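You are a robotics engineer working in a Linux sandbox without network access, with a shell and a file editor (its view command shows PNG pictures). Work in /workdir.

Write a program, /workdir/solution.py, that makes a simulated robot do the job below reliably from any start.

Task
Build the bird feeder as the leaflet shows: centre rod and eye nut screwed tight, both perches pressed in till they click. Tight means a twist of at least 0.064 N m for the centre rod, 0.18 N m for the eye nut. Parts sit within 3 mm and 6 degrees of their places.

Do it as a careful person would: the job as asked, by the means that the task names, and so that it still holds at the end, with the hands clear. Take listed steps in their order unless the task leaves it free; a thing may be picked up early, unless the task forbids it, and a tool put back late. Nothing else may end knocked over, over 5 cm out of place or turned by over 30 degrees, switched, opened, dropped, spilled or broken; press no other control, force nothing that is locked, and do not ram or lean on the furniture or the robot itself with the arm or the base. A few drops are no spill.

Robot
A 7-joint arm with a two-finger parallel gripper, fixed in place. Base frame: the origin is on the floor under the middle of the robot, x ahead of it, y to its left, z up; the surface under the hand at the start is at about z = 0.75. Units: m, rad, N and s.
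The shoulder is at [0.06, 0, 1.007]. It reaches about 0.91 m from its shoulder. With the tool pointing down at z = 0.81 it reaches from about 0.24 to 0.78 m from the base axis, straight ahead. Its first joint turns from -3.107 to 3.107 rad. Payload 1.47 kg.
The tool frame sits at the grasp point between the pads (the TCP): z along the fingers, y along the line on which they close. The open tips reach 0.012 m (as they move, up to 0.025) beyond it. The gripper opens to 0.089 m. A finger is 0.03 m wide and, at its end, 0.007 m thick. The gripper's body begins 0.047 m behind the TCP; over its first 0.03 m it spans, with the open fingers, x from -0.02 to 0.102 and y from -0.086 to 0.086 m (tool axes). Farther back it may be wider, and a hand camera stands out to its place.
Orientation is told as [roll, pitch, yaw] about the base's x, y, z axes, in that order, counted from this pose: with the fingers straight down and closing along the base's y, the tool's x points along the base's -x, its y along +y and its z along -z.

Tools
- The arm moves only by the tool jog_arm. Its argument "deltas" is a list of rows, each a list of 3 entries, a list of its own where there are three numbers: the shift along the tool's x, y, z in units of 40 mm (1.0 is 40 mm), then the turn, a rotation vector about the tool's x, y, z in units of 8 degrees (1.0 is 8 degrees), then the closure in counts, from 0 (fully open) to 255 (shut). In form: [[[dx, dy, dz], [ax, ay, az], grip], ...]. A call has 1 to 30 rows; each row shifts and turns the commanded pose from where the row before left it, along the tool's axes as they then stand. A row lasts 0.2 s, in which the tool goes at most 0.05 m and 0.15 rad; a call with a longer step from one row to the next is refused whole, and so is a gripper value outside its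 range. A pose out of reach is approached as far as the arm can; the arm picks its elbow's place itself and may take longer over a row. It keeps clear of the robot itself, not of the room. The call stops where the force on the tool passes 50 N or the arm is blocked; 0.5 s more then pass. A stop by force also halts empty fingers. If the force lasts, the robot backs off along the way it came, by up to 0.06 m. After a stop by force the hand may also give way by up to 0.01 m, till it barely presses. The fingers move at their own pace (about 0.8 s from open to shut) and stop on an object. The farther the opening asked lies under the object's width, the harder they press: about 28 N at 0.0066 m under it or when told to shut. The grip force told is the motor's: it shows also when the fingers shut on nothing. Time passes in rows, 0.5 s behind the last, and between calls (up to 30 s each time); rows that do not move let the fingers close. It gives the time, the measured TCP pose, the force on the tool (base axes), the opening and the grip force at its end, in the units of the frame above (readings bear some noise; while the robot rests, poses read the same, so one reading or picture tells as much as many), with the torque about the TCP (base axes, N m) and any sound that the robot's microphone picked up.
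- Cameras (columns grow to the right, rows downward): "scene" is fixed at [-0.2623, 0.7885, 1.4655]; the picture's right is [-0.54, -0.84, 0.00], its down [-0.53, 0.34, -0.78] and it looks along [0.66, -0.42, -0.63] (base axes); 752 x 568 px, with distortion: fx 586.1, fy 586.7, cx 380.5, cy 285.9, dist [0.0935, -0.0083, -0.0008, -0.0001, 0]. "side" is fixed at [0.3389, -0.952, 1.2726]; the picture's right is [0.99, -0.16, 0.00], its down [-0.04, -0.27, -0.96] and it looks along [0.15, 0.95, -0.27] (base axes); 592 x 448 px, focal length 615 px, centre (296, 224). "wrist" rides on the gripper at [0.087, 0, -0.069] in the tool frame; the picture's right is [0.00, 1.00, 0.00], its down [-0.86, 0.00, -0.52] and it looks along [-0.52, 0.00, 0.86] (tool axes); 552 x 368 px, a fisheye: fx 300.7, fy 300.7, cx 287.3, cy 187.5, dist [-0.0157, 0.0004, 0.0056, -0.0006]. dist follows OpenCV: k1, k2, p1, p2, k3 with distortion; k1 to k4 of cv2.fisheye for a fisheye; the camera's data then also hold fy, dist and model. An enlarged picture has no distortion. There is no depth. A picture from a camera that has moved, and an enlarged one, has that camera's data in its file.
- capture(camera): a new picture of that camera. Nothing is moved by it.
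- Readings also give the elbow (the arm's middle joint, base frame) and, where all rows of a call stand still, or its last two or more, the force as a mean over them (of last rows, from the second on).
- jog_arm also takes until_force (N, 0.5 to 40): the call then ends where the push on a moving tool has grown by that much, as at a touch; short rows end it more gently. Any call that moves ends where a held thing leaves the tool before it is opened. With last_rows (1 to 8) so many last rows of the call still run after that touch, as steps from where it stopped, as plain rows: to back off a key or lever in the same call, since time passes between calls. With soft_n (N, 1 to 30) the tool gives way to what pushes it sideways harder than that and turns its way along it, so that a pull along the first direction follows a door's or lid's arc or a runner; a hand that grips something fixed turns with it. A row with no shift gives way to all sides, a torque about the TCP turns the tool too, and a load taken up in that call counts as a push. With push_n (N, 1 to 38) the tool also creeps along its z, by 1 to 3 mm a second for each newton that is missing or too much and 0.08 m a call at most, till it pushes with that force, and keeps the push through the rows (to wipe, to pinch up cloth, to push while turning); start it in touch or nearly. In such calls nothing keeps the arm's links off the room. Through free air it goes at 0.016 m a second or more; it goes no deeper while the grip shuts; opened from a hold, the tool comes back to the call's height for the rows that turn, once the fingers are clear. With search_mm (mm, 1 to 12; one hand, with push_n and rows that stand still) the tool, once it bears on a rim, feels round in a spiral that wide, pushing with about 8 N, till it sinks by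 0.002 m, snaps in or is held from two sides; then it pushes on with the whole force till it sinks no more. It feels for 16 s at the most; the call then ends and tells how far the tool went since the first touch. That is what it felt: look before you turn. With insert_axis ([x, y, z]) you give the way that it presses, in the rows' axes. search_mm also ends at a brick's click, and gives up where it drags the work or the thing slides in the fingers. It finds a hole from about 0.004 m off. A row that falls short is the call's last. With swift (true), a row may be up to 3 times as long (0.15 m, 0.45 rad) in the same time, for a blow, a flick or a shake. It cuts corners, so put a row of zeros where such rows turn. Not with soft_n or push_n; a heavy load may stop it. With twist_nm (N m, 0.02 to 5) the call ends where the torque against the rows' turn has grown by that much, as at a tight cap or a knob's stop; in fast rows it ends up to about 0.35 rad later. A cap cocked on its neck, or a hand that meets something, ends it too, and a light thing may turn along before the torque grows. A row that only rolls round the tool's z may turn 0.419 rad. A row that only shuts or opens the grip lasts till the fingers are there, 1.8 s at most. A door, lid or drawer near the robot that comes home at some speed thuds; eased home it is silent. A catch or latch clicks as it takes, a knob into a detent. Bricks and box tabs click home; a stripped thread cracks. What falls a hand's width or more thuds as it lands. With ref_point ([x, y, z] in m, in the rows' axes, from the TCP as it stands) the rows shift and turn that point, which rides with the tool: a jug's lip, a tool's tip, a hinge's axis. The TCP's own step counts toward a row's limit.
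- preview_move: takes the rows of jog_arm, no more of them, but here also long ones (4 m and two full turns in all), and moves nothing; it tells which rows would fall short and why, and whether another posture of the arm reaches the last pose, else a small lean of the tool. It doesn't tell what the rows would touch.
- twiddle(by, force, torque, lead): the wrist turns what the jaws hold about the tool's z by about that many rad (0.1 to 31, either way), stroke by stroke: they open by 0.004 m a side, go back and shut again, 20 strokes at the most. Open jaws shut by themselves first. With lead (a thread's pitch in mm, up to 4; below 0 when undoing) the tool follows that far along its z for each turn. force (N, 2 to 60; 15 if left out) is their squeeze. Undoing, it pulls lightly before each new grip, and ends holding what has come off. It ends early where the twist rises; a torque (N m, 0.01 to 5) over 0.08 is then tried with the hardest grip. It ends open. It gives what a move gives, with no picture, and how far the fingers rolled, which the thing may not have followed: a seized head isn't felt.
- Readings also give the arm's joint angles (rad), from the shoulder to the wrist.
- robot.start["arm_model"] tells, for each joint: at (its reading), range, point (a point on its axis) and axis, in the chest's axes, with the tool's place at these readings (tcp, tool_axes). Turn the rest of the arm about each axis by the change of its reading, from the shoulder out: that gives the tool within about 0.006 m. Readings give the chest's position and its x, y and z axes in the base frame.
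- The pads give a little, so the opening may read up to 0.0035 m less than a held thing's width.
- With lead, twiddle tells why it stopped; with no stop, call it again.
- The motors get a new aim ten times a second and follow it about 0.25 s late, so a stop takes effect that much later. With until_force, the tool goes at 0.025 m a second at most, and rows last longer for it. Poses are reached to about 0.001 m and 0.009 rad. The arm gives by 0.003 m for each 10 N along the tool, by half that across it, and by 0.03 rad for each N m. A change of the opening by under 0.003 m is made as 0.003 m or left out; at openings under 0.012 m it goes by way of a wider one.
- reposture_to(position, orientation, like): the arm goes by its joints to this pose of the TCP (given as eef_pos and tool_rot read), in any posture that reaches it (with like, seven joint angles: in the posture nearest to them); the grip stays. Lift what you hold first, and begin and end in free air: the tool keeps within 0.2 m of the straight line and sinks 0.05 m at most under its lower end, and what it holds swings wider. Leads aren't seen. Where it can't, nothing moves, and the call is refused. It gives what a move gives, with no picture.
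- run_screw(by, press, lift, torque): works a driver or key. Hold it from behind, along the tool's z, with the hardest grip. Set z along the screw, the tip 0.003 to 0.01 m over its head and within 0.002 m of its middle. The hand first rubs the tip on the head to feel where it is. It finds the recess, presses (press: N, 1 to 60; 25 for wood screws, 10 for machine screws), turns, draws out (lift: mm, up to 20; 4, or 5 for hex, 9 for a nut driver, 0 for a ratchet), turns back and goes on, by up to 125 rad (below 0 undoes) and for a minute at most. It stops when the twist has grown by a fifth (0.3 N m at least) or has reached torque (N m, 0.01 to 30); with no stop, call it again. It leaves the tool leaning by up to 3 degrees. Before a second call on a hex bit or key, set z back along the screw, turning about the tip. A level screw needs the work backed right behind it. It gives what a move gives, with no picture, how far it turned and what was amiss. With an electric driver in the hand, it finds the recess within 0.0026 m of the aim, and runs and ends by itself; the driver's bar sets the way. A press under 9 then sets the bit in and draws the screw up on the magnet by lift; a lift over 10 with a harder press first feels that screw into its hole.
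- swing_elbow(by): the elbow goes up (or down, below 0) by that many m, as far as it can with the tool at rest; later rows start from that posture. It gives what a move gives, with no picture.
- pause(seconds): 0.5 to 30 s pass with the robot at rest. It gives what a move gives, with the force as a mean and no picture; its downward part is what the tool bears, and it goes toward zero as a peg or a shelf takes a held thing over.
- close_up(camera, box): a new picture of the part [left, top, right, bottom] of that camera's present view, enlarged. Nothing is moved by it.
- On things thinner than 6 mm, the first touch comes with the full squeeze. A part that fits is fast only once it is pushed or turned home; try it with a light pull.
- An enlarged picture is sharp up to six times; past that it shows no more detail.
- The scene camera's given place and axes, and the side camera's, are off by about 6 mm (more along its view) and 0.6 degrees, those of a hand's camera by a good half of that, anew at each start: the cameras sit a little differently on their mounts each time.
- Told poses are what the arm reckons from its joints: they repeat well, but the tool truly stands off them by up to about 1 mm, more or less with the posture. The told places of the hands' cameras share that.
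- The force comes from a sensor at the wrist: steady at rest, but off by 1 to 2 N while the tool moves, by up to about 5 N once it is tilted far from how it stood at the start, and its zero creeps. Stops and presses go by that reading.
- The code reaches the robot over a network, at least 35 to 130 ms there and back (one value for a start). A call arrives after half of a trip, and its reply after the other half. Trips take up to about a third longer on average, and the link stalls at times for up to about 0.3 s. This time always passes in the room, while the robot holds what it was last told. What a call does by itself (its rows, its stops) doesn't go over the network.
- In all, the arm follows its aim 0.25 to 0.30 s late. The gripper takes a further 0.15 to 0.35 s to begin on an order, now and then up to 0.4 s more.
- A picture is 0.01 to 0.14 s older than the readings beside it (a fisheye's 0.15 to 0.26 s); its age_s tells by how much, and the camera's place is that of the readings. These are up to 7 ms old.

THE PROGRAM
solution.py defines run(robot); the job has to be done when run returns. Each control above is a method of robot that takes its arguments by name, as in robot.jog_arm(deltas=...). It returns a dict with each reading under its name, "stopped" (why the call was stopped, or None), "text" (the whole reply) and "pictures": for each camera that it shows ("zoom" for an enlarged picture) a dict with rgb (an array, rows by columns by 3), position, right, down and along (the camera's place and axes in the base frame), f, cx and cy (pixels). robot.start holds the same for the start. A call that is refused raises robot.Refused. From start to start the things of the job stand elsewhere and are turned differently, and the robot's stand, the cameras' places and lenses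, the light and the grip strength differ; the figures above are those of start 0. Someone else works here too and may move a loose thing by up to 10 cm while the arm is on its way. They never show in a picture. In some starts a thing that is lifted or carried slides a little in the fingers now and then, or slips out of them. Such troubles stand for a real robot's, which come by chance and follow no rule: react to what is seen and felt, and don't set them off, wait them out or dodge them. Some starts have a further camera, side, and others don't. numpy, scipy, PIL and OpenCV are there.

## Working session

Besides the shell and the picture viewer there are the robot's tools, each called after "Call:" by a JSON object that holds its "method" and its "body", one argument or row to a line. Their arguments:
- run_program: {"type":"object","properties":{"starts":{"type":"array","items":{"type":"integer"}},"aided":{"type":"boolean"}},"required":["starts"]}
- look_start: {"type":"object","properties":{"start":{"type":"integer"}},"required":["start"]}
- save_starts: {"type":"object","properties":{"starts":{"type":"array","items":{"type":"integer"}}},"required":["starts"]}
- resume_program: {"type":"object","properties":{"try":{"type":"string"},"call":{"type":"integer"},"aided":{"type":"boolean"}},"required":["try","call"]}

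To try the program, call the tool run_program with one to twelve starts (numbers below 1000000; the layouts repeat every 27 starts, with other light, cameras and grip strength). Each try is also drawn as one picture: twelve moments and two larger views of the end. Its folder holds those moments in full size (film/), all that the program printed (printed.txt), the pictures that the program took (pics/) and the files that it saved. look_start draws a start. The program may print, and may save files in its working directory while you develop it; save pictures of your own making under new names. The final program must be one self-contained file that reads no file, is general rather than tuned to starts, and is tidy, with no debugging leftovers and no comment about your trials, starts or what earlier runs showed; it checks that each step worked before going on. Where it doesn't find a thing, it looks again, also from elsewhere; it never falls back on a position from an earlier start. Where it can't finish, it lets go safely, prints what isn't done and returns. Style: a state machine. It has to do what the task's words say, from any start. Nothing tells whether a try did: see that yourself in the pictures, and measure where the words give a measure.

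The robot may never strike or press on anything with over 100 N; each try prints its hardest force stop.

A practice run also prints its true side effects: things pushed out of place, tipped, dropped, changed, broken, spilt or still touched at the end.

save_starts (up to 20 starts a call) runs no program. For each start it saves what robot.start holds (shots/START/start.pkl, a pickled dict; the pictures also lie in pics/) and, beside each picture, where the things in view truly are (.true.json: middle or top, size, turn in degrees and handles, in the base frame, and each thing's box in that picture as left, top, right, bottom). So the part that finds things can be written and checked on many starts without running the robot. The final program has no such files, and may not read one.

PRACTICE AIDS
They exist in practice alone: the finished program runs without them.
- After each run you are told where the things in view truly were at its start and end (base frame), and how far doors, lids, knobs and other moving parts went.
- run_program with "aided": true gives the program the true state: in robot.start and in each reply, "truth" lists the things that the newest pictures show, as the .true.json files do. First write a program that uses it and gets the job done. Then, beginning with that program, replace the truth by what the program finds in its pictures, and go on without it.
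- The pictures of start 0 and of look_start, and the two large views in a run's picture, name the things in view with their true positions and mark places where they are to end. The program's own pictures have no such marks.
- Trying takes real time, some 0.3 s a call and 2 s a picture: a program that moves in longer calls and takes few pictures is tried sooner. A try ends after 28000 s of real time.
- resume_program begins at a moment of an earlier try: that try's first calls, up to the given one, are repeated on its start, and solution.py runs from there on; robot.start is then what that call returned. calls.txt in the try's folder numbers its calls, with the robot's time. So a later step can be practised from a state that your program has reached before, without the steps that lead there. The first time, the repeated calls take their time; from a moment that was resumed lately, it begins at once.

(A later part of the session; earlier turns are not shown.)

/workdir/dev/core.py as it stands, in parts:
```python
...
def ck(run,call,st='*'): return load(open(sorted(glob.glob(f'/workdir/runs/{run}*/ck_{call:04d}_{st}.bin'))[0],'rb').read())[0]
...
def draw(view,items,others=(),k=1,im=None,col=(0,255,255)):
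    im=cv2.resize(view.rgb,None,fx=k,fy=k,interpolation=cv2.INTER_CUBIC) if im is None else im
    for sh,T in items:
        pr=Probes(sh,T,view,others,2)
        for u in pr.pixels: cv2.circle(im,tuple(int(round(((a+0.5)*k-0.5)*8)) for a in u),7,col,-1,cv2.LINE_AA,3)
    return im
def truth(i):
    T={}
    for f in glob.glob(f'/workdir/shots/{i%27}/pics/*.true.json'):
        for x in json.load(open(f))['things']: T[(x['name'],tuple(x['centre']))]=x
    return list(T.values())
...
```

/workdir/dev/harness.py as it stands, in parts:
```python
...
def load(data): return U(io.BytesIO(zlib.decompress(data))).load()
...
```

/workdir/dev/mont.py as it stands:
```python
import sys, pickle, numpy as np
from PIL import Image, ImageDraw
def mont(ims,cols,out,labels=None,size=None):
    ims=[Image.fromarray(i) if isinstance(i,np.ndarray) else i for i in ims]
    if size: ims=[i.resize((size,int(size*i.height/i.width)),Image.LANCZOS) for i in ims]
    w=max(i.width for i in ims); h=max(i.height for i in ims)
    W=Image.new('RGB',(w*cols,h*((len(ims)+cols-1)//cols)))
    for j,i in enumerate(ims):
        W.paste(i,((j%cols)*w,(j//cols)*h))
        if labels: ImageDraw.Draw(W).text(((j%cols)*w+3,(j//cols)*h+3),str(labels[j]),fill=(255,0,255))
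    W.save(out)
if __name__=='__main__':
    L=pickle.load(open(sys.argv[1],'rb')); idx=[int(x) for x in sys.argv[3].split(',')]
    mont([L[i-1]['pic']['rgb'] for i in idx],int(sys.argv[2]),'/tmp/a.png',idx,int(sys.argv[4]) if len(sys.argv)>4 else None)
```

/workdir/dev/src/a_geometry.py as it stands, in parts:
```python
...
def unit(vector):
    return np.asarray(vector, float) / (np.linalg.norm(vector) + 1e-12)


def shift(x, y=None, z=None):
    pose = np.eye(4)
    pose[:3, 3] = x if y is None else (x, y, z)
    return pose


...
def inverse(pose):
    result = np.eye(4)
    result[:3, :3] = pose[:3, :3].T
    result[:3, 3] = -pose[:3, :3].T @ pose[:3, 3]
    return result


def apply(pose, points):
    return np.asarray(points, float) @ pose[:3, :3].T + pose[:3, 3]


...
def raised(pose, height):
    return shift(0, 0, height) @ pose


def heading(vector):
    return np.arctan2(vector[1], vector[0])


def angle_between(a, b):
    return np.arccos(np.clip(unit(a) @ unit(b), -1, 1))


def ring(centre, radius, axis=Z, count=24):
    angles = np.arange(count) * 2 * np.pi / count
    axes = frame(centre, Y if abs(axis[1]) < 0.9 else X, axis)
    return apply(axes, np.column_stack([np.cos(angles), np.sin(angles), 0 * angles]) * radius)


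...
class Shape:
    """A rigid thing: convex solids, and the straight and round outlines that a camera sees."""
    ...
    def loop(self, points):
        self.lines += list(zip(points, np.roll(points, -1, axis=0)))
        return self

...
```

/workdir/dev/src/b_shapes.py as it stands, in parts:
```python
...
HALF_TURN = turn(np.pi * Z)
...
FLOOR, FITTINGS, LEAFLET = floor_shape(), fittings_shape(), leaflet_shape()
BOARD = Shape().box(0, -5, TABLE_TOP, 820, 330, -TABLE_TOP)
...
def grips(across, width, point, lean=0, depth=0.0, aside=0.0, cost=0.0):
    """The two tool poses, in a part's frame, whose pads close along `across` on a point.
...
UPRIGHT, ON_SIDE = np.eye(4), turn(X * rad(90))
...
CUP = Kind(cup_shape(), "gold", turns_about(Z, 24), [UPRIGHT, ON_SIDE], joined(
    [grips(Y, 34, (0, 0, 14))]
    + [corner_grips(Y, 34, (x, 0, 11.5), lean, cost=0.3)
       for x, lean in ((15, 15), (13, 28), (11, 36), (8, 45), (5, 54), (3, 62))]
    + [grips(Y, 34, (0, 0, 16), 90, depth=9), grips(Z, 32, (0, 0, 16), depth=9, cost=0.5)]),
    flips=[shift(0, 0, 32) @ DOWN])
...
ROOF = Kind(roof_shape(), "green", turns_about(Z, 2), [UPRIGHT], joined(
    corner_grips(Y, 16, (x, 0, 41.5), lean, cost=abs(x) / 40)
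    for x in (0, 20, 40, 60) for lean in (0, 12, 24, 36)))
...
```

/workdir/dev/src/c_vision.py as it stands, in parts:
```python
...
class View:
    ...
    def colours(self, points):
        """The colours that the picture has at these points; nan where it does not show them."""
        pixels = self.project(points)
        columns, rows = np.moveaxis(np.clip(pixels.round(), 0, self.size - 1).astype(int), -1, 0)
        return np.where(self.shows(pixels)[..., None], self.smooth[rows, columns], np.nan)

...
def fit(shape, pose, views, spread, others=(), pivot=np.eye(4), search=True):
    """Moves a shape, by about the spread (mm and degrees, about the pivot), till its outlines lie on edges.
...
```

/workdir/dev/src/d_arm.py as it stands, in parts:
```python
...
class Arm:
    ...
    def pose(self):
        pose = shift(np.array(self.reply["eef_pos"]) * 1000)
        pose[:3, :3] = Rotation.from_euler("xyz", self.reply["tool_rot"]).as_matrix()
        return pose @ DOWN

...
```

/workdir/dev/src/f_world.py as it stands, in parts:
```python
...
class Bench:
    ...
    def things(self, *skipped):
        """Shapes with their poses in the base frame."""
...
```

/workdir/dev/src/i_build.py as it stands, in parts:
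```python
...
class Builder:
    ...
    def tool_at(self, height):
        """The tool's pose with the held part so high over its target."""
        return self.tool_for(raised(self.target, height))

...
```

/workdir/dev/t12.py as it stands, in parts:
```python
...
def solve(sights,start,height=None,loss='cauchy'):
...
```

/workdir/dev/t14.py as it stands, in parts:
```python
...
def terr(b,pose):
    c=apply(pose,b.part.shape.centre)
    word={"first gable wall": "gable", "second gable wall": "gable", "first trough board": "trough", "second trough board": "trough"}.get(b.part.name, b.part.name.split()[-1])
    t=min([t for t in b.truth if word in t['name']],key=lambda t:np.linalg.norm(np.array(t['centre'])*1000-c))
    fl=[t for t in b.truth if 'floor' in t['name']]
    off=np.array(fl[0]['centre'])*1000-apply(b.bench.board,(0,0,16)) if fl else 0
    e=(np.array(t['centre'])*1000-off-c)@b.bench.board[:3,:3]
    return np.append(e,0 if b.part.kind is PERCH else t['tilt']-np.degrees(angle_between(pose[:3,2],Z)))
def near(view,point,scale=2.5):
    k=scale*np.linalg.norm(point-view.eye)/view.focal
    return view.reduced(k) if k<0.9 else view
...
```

```bash
cd /workdir/dev; sed -n '218,225p' ../runs/020_start4/replies.txt | cut -c1-620; python - <<'EOF'
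from core import *
b=ck('020_start4',218); print(b.arm.aim[:3,3], b.arm.pose[:3,3], b.tool_at(0)[:3,3], b.tool_at(12)[:3,3],b.tool_at(0)[:3,:3])
EOF
```

```text
218 close_up {'camera': 'side', 'box': [214, 179, 368, 292]} 0 3.84 times; it has an f, cx and cy of its own
219 jog_arm {} 3 clock: 420.2 | eef_pos: [0.5065, 0.3234, 0.8908] | tool_rot: [-0.14, 0.065, -2.363] | wrist_force: [0.2, 0.0, -0.4] | moment: [0.01, 0.03, 0.0] | finger_gap: 0.0119 | grip_force: 27.4 | joint angles: [0.773, 0.33, -0.22, 1.864, 0.276, 0.941, -0.379] | elbow: [0.1701, 0.092, 1.268] | joints allow a turn about the tool's z of: [3.84, -2.793] | chest position: [0.0002, 0.0, 1.0069] | chest axes: [[1.0, 0.0, 0.0], [0.0, 1.0, 0.0], [0.0, 0.0, 1.0]]
220 jog_arm {'until_force': 12} 2 clock: 421.2 | eef_pos: [0.506, 0.3232, 0.8879] | tool_rot: [-0.141, 0.061, -2.362] | wrist_force: [-0.8, -0.3, 5.0] | moment: [-0.15, 0.24, 0.01] | finger_gap: 0.0119 | grip_force: 28.2 | joint angles: [0.773, 0.333, -0.218, 1.866, 0.276, 0.937, -0.379] | elbow: [0.171, 0.093, 1.2671] | joints allow a turn about the tool's z of: [3.84, -2.793] | chest position: [0.0001, -0.0001, 1.0069] | chest axes: [[1.0, 0.0, 0.0001], [0.0, 1.0, 0.0001], [-0.0001, -0.0001, 1.0]]
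221 jog_arm {'until_force': 12} 1 clock: 422.1 | eef_pos: [0.5059, 0.3216, 0.8878] | tool_rot: [-0.148, 0.07, -2.36] | wrist_force: [-0.1, 1.5, 5.9] | moment: [0.15, 0.19, -0.01] | finger_gap: 0.0119 | grip_force: 28.2 | joint angles: [0.766, 0.328, -0.216, 1.874, 0.286, 0.93, -0.394] | elbow: [0.1709, 0.0911, 1.268] | joints allow a turn about the tool's z of: [3.84, -2.793] | chest position: [0.0001, 0.0, 1.0069] | chest axes: [[1.0, 0.0, 0.0001], [0.0, 1.0, 0.0], [-0.0001, 0.0, 1.0]]
222 jog_arm {'until_force': 12} 5 clock: 423.7 | eef_pos: [0.5009, 0.3361, 0.8876] | tool_rot: [-0.005, 0.005, -2.361] | wrist_force: [-0.6, 0.5, 7.6] | moment: [-0.08, 0.21, -0.02] | finger_gap: 0.0119 | grip_force: 27.9 | joint angles: [0.866, 0.365, -0.244, 1.813, 0.112, 0.97, -0.206] | elbow: [0.168, 0.108, 1.2621] | joints allow a turn about the tool's z of: [3.84, -2.967] | chest position: [0.0001, -0.0001, 1.0069] | chest axes: [[1.0, 0.0, 0.0001], [0.0, 1.0, 0.0001], [-0.0001, -0.0001, 1.0]]
223 jog_arm {'until_force': 12} 3 clock: 424.9 | eef_pos: [0.503, 0.3394, 0.886] | tool_rot: [-0.002, 0.012, -2.36] | wrist_force: [0.3, 1.6, 17.6] | moment: [-0.16, 0.28, -0.03] | finger_gap: 0.0119 | grip_force: 28.3 | joint angles: [0.866, 0.374, -0.241, 1.808, 0.112, 0.96, -0.204] | elbow: [0.17, 0.1089, 1.2611] | joints allow a turn about the tool's z of: [3.84, -2.967] | chest position: [-0.0001, -0.0001, 1.0069] | chest axes: [[1.0, 0.0, 0.0003], [0.0, 1.0, 0.0002], [-0.0003, -0.0002, 1.0]]
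224 jog_arm {} 2 clock: 425.9 | eef_pos: [0.5031, 0.3394, 0.886] | tool_rot: [-0.002, 0.014, -2.36] | wrist_force: [0.5, 1.4, 17.0] | mean force: [0.23, 1.56, 17.17] | moment: [-0.09, 0.24, -0.03] | finger_gap: 0.0119 | grip_force: 27.7 | joint angles: [0.866, 0.374, -0.241, 1.81, 0.112, 0.958, -0.204] | elbow: [0.1691, 0.1091, 1.2609] | joints allow a turn about the tool's z of: [3.84, -2.967] | chest position: [-0.0001, -0.0001, 1.0069] | chest axes: [[1.0, 0.0, 0.0003], [0.0, 1.0, 0.0001], [-0.0003, -0.0001, 1.0]]
225 jog_arm {} 3 clock: 427.2 | eef_pos: [0.4997, 0.3357, 0.887] | tool_rot: [-0.002, 0.002, -2.362] | wrist_force: [0.3, 0.1, -0.2] | moment: [0.0, 0.03, -0.01] | finger_gap: 0.0119 | grip_force: 28.0 | joint angles: [0.866, 0.363, -0.241, 1.817, 0.105, 0.972, -0.201] | elbow: [0.1679, 0.1071, 1.2628] | joints allow a turn about the tool's z of: [3.84, -2.967] | chest position: [0.0002, 0.0, 1.0069] | chest axes: [[1.0, 0.0, 0.0], [0.0, 1.0, 0.0], [0.0, 0.0, 1.0]]
[500.4 333.9 900.7] [500.4 333.9 900.7] [500.06 335.23 873.75] [500.08 335.22 885.75] [[ 0.71  0.7  -0.  ]
 [ 0.7  -0.71 -0.  ]
 [-0.   -0.   -1.  ]]
```

```bash
cd /workdir/dev; cat > t15.py <<'EOF'
from t14 import *
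def one(f):
    b=load(open(f,'rb').read())[0]; part=b.part
    pose=b.arm.pose@b.pilot.held; c=apply(pose,part.shape.centre)
    others=b.bench.things(part,BOARD)
    fixed=[]
    for v in b.views[2:]:
        seen=fit(FLOOR,b.bench.board,[v],(1.5,1.5,1.5,.05,.05,.05),[*b.bench.things(part,BOARD,FLOOR),(part.shape,pose)])
        v.pose=b.bench.board@inverse(seen.pose)@v.pose; fixed.append(near(v,c))
    w=near(b.views[0],c)
    pivot=inverse(b.pilot.held)@shift(0,0,10); out=[]
    for vs in ([w,fixed[0]],[w]+fixed):
        still=fit(part.shape,pose,vs,(.9,0.6,.9,0.3,.7,0.3),others,pivot)
        seen=fit(part.shape,pose,vs,(6,0.6,6,0.3,6,0.3),others,pivot)
        out+=[seen.share-still.share,np.linalg.norm(apply(seen.pose,part.shape.corners)-apply(pose,part.shape.corners),axis=1).max()]
    return f,part.name,terr(b,pose),out,b.attempt
if __name__=='__main__':
    fs=sorted(f for st in ('tilt_in','slide_in','lower') for f in glob.glob(f'/workdir/runs/020_start*/ck_*_{st}.bin'))
    with Pool(2) as p: R=p.map(one,fs)
    for x in R:
        bad=np.abs(x[2]).max()>2.4
        if (x[4]<2 and not ('perch' in x[1] and x[4])) and (bad or max(x[3][0],x[3][2])>0.04): print(x[0][22:-4],x[1],x[2].round(1),np.round(x[3],2),'BAD'*int(bad))
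    print(sum(x[4]==0 for x in R))
EOF
time OMP_NUM_THREADS=1 python t15.py; grep -h -E "^    press|heard" ../runs/020_start{6,8,9,14}/trace.txt | cut -c1-110
```

```text
t10/ck_0065_lower centre rod [ 0.1  0.2  0.3 -0.1] [0.05 6.01 0.   1.97] 
t10/ck_0146_lower seed wedge [-0.6  0.6 -2.5  0.6] [-0.    1.69 -0.    1.67] BAD
t10/ck_0405_tilt_in first seed cup [-1.5 -1.  -0.9  0.9] [0.09 2.56 0.09 2.56] 
t10/ck_0443_tilt_in second seed cup [-2.3 -0.2 -1.8  0.7] [0.15 3.04 0.04 2.97] 
t11/ck_0270_tilt_in second gable wall [ 0.4  3.1 -7.1  5.6] [ 0.38 13.52  0.4  13.96] BAD
t11/ck_0284_tilt_in second gable wall [ 1.7 -1.9 -3.6  2. ] [0.16 5.3  0.   5.35] BAD
t12/ck_0372_tilt_in first trough board [-0.9 -0.5  0.6  1. ] [0.   2.82 0.06 4.9 ] 
t13/ck_0336_tilt_in first trough board [ 0.5 -1.3  1.4  2.5] [0.01 7.01 0.01 6.85] BAD
t13/ck_0375_tilt_in second trough board [ 0.9 -0.8  0.5  3. ] [ 0.    2.11 -0.01  6.49] BAD
t13/ck_0411_tilt_in first seed cup [ 2.3 -1.6 -1.7  2.5] [-0.02  1.92 -0.02  1.92] BAD
t13/ck_0424_tilt_in first seed cup [ 1.8 -1.1 -2.5  2.9] [0.03 5.07 0.03 5.07] BAD
t14/ck_0424_tilt_in first trough board [ 2.8  0.2 -1.2 -0.2] [0.02 3.87 0.01 3.96] BAD
t14/ck_0522_tilt_in first seed cup [  0.1  -0.7  -1.1 177.8] [0.04 3.91 0.01 1.06] BAD
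t4/ck_0066_lower centre rod [-0.9 -0.8 -0.5 -0.5] [ 0.07 11.02  0.03  3.5 ] 
t4/ck_0156_lower seed wedge [-1.3  0.2 -2.3  1.8] [0.07 3.83 0.06 3.72] 
t4/ck_0181_lower seed wedge [-3.   0.8 -0.9  2.8] [0.15 4.67 0.01 4.64] BAD
t4/ck_0231_tilt_in first gable wall [ 1.2 -3.1 -3.2  6.7] [ 0.03  4.12  0.21 13.11] BAD
t6/ck_0607_lower eye nut [-1.5 -0.5  0.   0.7] [0.04 2.89 0.   2.38] 
t7/ck_0246_tilt_in second gable wall [ 0.7 -3.1  2.1 -0.2] [0.27 4.68 0.3  4.5 ] BAD
t7/ck_0260_tilt_in second gable wall [ 1.  -4.7  2.3  2.8] [0.28 7.55 0.31 7.65] BAD
t8/ck_0479_tilt_in first seed cup [-2.4 -0.9 -0.1  0.7] [ 0.03  3.6  -0.01  2.92] BAD
t9/ck_0506_tilt_in second seed cup [  0.4   0.1   0.1 179.9] [ 0.03  1.44 -0.01  2.73] BAD
t9/ck_0520_tilt_in second seed cup [ -0.3   0.3   0.3 179.9] [0.05 1.75 0.05 1.93] BAD
t9/ck_0589_lower second perch [-0.1 -0.3  0.1  0. ] [ 0.1  10.34 -0.   10.18] 
t9/ck_0746_lower eye nut [ 0.3  2.  -0.1 -0.2] [0.05 2.35 0.02 2.29] 
102
    press 12 -0.27 [ 0.03 -0.11 -0.27  0.08  0.06 -0.35] [-0.4 -0.3  0.4] 9.20 stopped in row 5: the force on 
    heard: snap
    press 17 -0.27 [ 0.32  0.04 -0.27  0.08  0.06 -0.35] [-0.1 -0.8  0.7] 9.20 stopped in row 6: the force on 
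    heard: snap
    press 12 -0.38 [ 0.23  0.88 -0.38  0.12 -0.09  0.14] [0.3 0.4 0.6] 8.90 stopped in row 5: the force on the
    heard: snap
    press 12 0.22 [ 0.48  0.13  0.22 -0.18 -0.14  0.06] [-0.8  0.2  1.3] 8.90 stopped in row 5: the force on t
    press 12 0.12 [-0.22  0.72  0.12  0.15  0.16 -0.06] [-0.4  0.9  2.1] 8.90 stopped in row 5: the force on t
    press 17 -0.07 [-0.29  0.71 -0.07  0.32  0.16 -0.06] [-0.6  0.9  0.7] 8.90 stopped in row 5: the force on 
    heard: snap
    press 22 -0.68 [ 0.16  1.14 -0.68  0.15  0.27 -0.06] [0.8 1.3 0.6] 8.90 stopped in row 7: the force on the
    press 12 3.54 [ 0.04  0.11  3.54  0.05  0.02 -0.08] [-0.2 -0.9  1.3] 8.80 stopped in row 5: the force on t
    press 17 3.25 [ 0.04 -0.05  3.25 -0.01  0.02 -0.08] [-0.5 -1.1  1. ] 8.80 stopped in row 6: the force on t
    press 22 3.14 [-0.04  0.47  3.14  0.05  0.02 -0.14] [ 0.1 -0.1  0.7] 8.80 stopped in row 8: the force on t
    heard: snap
    press 28 -6.85 [-0.11 -2.07 -6.85 -0.13  0.02  0.04] [ -8.7 -11.9  19.1] 8.80 
    heard: snap
    press 12 -0.30 [-0.05 -0.28 -0.3  -0.14 -0.38 -0.26] [0.1 0.  0.4] 8.80 stopped in row 4: the force on the
    press 17 -0.30 [-0.05 -0.28 -0.3  -0.14 -0.38 -0.26] [-0.3 -0.2  1.4] 8.80 stopped in row 5: the force on 
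    press 22 -0.70 [ 0.16 -0.2  -0.7  -0.14 -0.38 -0.26] [-0.1 -0.4  0.7] 8.80 stopped in row 6: the force on 
    press 28 -6.27 [-0.49  1.04 -6.27  0.21 -0.15 -0.15] [-0.3 -1.   0.7] 8.80 stopped in row 10: the force on
    heard: pop
    press 12 -6.52 [ 0.29 -0.04 -6.52  0.03 -0.03  0.06] [-0.7 -1.8  6.9] 8.80 
    heard: snap
    press 17 -6.51 [-0.2  -0.21 -6.51  0.14 -0.03  0.06] [-0.8  0.1  1.4] 8.80 stopped in row 5: the force on 
    heard: snap
    press 12 1.14 [-0.58 -1.1   1.14 -0.13  0.04  0.05] [-0.8  0.   1.1] 9.20 stopped in row 5: the force on t
    press 12 4.26 [ 0.53  0.64  4.26  0.36 -0.05 -0.12] [ 0.1  0.4 -0.6] 9.20 stopped in row 5: the force on t
    heard: snap
    press 17 -0.14 [ 0.06 -0.06 -0.14  0.36  0.06 -0.12] [-0.8 -0.3  0.7] 9.20 stopped in row 6: the force on 
real	0m26.776s
user	0m47.945s
sys	0m2.435s
```

```bash
cd /workdir/dev; cat > t16.py <<'EOF'
from t14 import *
from PIL import Image
MARK=Shape().loop(ring((0,0,32),15,count=32)); ims=[]; lab=[]
for f in sorted(glob.glob('/workdir/runs/020_start*/ck_*_take.bin')):
    b=load(open(f,'rb').read())[0]; part=b.part
    if part.kind is not CUP: continue
    pose=b.bench.pose(part); e=terr(b,pose); out=[]
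    for p in (pose,pose@CUP.flips[0]):
        for v in b.views:
            s=fit(MARK,p,[v],(.2,.2,.2,.2,.2,.2),[*b.bench.things(part),(part.shape,p@shift(0,0,-.5))],search=False); out+=[s.share,s.length]
    tilt=np.degrees(angle_between(pose[:3,2],Z))
    if tilt>20 or abs(e[3])>20 or out[0]<0.7:
        print(f[22:-9],round(tilt),e.round(1),np.round(out,2))
        for v in b.views: ims.append(Image.fromarray(draw(v,[(part.shape,pose)]))); lab.append(f[27:-9])
mont(ims[:16],6,'/tmp/a.png',lab,260)
EOF
python t16.py
```

```text
t14/ck_0483 90 [-1.  -0.7 -1.2 -0. ] [ 0.94 49.84  0.63 56.    0.    0.    0.    0.  ]
t14/ck_0507 90 [-0.6 -0.5 -0.8 -0.1] [ 0.87 48.63  0.5  60.    0.    0.    0.    0.  ]
t9/ck_0464 90 [-1.4 -0.2  0.1  0. ] [ 0.89 46.1   0.44 51.    0.    0.    0.    0.  ]
t9/ck_0490 90 [-0.8 -0.8 -0.7  0.1] [ 0.93 45.7   0.    0.    0.    0.    0.76 51.91]
```

View /tmp/a.png

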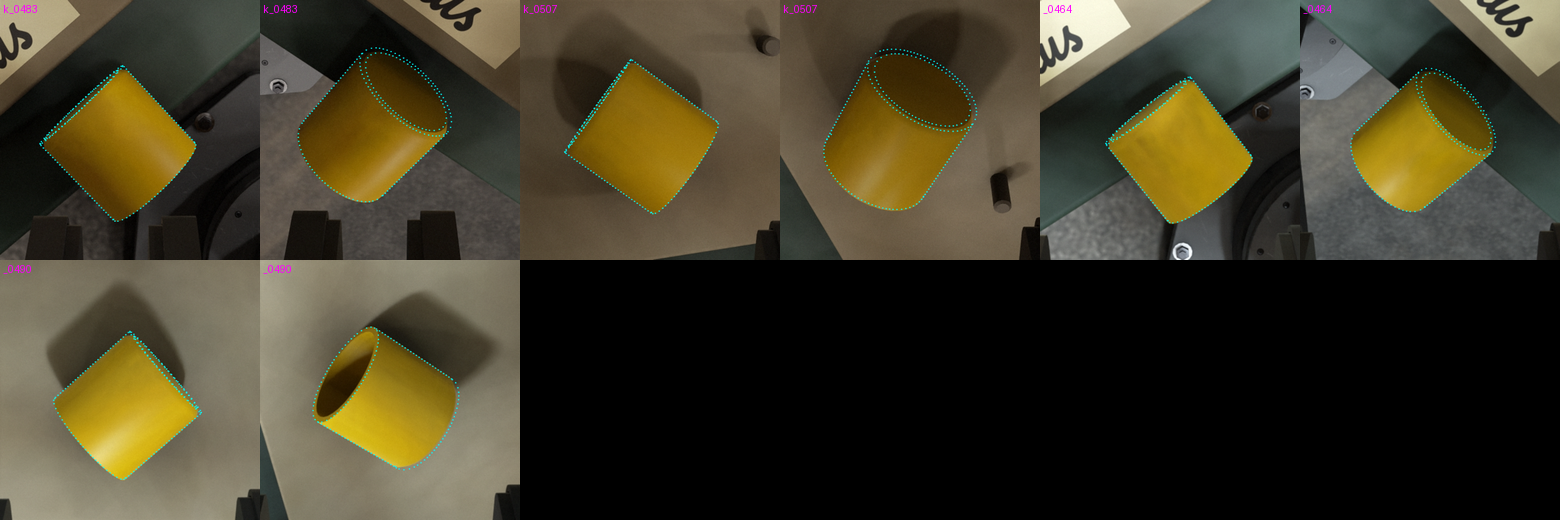

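```bash
cd /workdir/dev; grep -A24 "^    \[46[0-9]\].*take\|^    \[45[0-9]\].*locate" ../runs/020_start9/trace.txt | cut -c1-150 | head -48
```

```text
    [455] t=725 locate second seed cup
    (0.67, 0.66, 2)
    moved [-0.23 -1.44 -2.56  1.6  -0.23  0.1 ]
    [464] t=738 take second seed cup
    plan 0.03 False [-9.  0. 16.] [-1.  0. -0.] 1.00
    hover 0.61 [-0.64 -0.43 -0.   -0.29  0.25 -0.06]
    gap 32.80 [ 0.15 -0.01  0.68] [ 0.38 -0.44 -0.21 -0.08 -0.08  0.37] None
    gripped 0.56 [-1.35 -0.05 -0.61  0.   -0.59  0.2 ] 32.80 TRUE [-0.9  0.3 -0.1] tilt 90/90
    [472] t=752 carry second seed cup
    [475] t=760 set_down second seed cup
    carried 0.33 [-1.32 -0.1  -2.42  0.03  0.57 -0.01] 32.80 TRUE [-1.2 -0.3 -0.2] tilt 90/90
    set -1.55 [-0.34  0.18 -1.52 -0.07  0.06 -0.32] [0.  0.  1.2] 32.80 stopped in row 8: the force on the tool changed by
    [478] t=763 release second seed cup
    [480] t=767 locate second seed cup
    untwist 0.52 [-0.02  0.01  0.03 -0.02 -0.02  0.01  0.01] [-0.04  0.64 -0.73  0.15 -0.15 -0.  ] 1.30 None
    (0.72, 0.75, 2)
    moved [ 1.48 -1.19 -0.44 -0.13  0.21 -0.32]
    [490] t=781 take second seed cup
    plan 7.73 True [-4.4   0.   24.44] [-0.81  0.   -0.59] 0.81
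    hover 0.55 [-2.32 -0.19 -0.36 -0.01  0.01  0.43]
    gap 32.80 [-0.32 -0.15  0.82] [-0.47  1.14  0.13 -0.01 -0.1  -0.17] None
    gripped 0.38 [-0.95 -0.07 -0.6  -0.12 -0.29 -0.11] 32.80 TRUE [1.2 0.1 0.9] tilt 90/90
    [498] t=799 carry second seed cup
    untwist -0.64 [ 0.01  0.   -0.02 -0.    0.01 -0.   -0.01] [ 0.02 -0.24  0.25 -0.06  0.09 -0.17] 1.50 None
    [501] t=809 line_up second seed cup
    carried 0.45 [ 2.16 -0.2  -2.35  0.2   0.14  0.24] 32.80 TRUE [ 0.5 -0.1  1.5] tilt 180/0
    floor 0.94 178.00 [ 0.13 -0.42 -0.19 -0.01 -0.01  0.07]
    [506] t=810 tilt_in second seed cup
```

```bash
cd /workdir/dev; cat > t16.py <<'EOF'
from t14 import *
for f in sorted(glob.glob('/workdir/runs/020_start*/ck_*_take.bin')):
    b=load(open(f,'rb').read())[0]; part=b.part
    if part.kind is not CUP: continue
    pose=b.bench.pose(part); out=[]
    for p in (pose,pose@CUP.flips[0]):
        for v in b.views:
            c=unit(v.eye-apply(p,32*Z))@p[:3,2]
            if c>0.4:
                tones=[np.log(v.colours(apply(p,ring(32*Z,r)))[:,:2].sum(1)+20) for r in (4,8,12,15.5)]
                disc=np.concatenate(tones[:3])
                out+=[f'cos {c:.2f} spread {np.percentile(disc,90)-np.percentile(disc,10):.2f} rim {np.percentile(tones[3],60)-np.percentile(disc,25):.2f} |']
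    print(f[22:-9],round(np.degrees(angle_between(pose[:3,2],Z))),*out)
EOF
python t16.py
```

```text
t10/ck_0390 1 cos 0.98 spread 1.27 rim 1.72 | cos 0.75 spread 0.48 rim 1.22 |
t10/ck_0427 1 cos 0.98 spread 1.32 rim 1.10 | cos 0.74 spread 0.39 rim 0.77 |
t12/ck_0430 1 cos 0.98 spread 1.18 rim 1.81 | cos 0.77 spread 0.52 rim 1.41 |
t12/ck_0465 0 cos 0.98 spread 1.34 rim 1.46 | cos 0.77 spread 0.35 rim 1.39 |
t13/ck_0394 3 cos 0.98 spread 0.77 rim 1.59 | cos 0.73 spread 0.52 rim 0.77 |
t14/ck_0483 90 cos 0.44 spread 0.53 rim 0.10 |
t14/ck_0507 90 cos 0.51 spread 0.16 rim 0.17 |
t14/ck_0543 0 cos 0.98 spread 0.87 rim 1.57 | cos 0.76 spread 0.58 rim 1.54 |
t6/ck_0388 1 cos 0.99 spread 0.75 rim 1.74 | cos 0.77 spread 0.58 rim 1.44 |
t6/ck_0427 1 cos 0.99 spread 0.66 rim 1.61 | cos 0.78 spread 0.52 rim 1.44 |
t8/ck_0461 1 cos 0.98 spread 1.28 rim 1.74 | cos 0.91 spread 0.78 rim 1.69 |
t8/ck_0500 1 cos 0.98 spread 1.17 rim 1.26 | cos 0.77 spread 0.31 rim 1.26 |
t9/ck_0409 0 cos 0.98 spread 0.76 rim 1.56 | cos 0.76 spread 0.52 rim 1.47 |
t9/ck_0428 1 cos 0.98 spread 0.80 rim 1.66 | cos 0.75 spread 0.58 rim 1.23 |
t9/ck_0464 90 cos 0.42 spread 0.42 rim 0.21 |
t9/ck_0490 90
```

```bash
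cd /workdir/dev; cat > t17.py <<'EOF'
from core import *
for f in sorted(glob.glob('/workdir/runs/020_start9/ck_*_take.bin')):
    b=load(open(f,'rb').read())[0]
    if b.part.kind is ROOF: break
part=b.part; pose=b.bench.pose(part); print(pose, part.pose[:3,3]); K=b.arm.kinematics
for g in ROOF.grips[::2]:
    r=[]
    for tw in ROOF.twins:
      for h in (UPRIGHT,HALF_TURN):
        tool=pose@tw@g.pose@h
        q=[K.solve(raised(tool,z)) for z in (0,24,48)]
        r.append(''.join('-' if x is None else '+' for x in q))
    print(apply(g.pose,(0,0,0)).round(),round(np.degrees(angle_between(g.pose[:3,2],-Z))),r)
w=pose@ROOF.grips[0].pose
for s in range(27):
    t=[x for x in truth(s) if 'roof' in x['name']][0]; c=np.array(t['centre'])*1000; print(s,int(np.hypot(c[0]-60,c[1])),int((t['yaw']-np.degrees(heading(c-(60,0,0))))%180),t['tilt'],end=' | ')
EOF
python t17.py
```

```text
[[ -0.58  -0.81   0.07 669.88]
 [  0.82  -0.57   0.06 343.86]
 [ -0.01   0.09   1.   757.52]
 [  0.     0.     0.     1.  ]] [321.67 155.92  -5.45]
[ 0.  0. 66.] 0 ['---', '---', '---', '---']
[-10.   0.  69.] 12 ['---', '---', '---', '---']
[-4.  0. 71.] 24 ['---', '---', '---', '---']
[ 2.  0. 71.] 36 ['---', '---', '---', '---']
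[20.  0. 66.] 0 ['---', '---', '---', '---']
[10.  0. 69.] 12 ['---', '---', '---', '---']
[16.  0. 71.] 24 ['---', '---', '---', '---']
[22.  0. 71.] 36 ['---', '---', '---', '---']
[40.  0. 66.] 0 ['---', '---', '---', '---']
[30.  0. 69.] 12 ['---', '---', '---', '---']
[36.  0. 71.] 24 ['---', '---', '---', '---']
[42.  0. 71.] 36 ['---', '---', '---', '---']
[60.  0. 66.] 0 ['---', '---', '---', '---']
[50.  0. 69.] 12 ['---', '---', '---', '---']
[56.  0. 71.] 24 ['---', '---', '---', '---']
[62.  0. 71.] 36 ['---', '---', '---', '---']
0 747 131 0 | 1 624 117 0 | 2 646 26 0 | 3 620 102 0 | 4 776 49 0 | 5 621 27 0 | 6 695 40 0 | 7 649 121 0 | 8 692 119 0 | 9 702 95 5 | 10 624 117 0 | 11 683 123 5 | 12 652 114 5 | 13 636 21 5 | 14 649 12 0 | 15 664 119 5 | 16 694 24 0 | 17 631 40 0 | 18 683 4 0 | 19 700 95 3 | 20 657 101 5 | 21 687 112 0 | 22 694 25 0 | 23 644 16 0 | 24 710 118 2 | 25 651 122 0 | 26 716 35 0 | 
```

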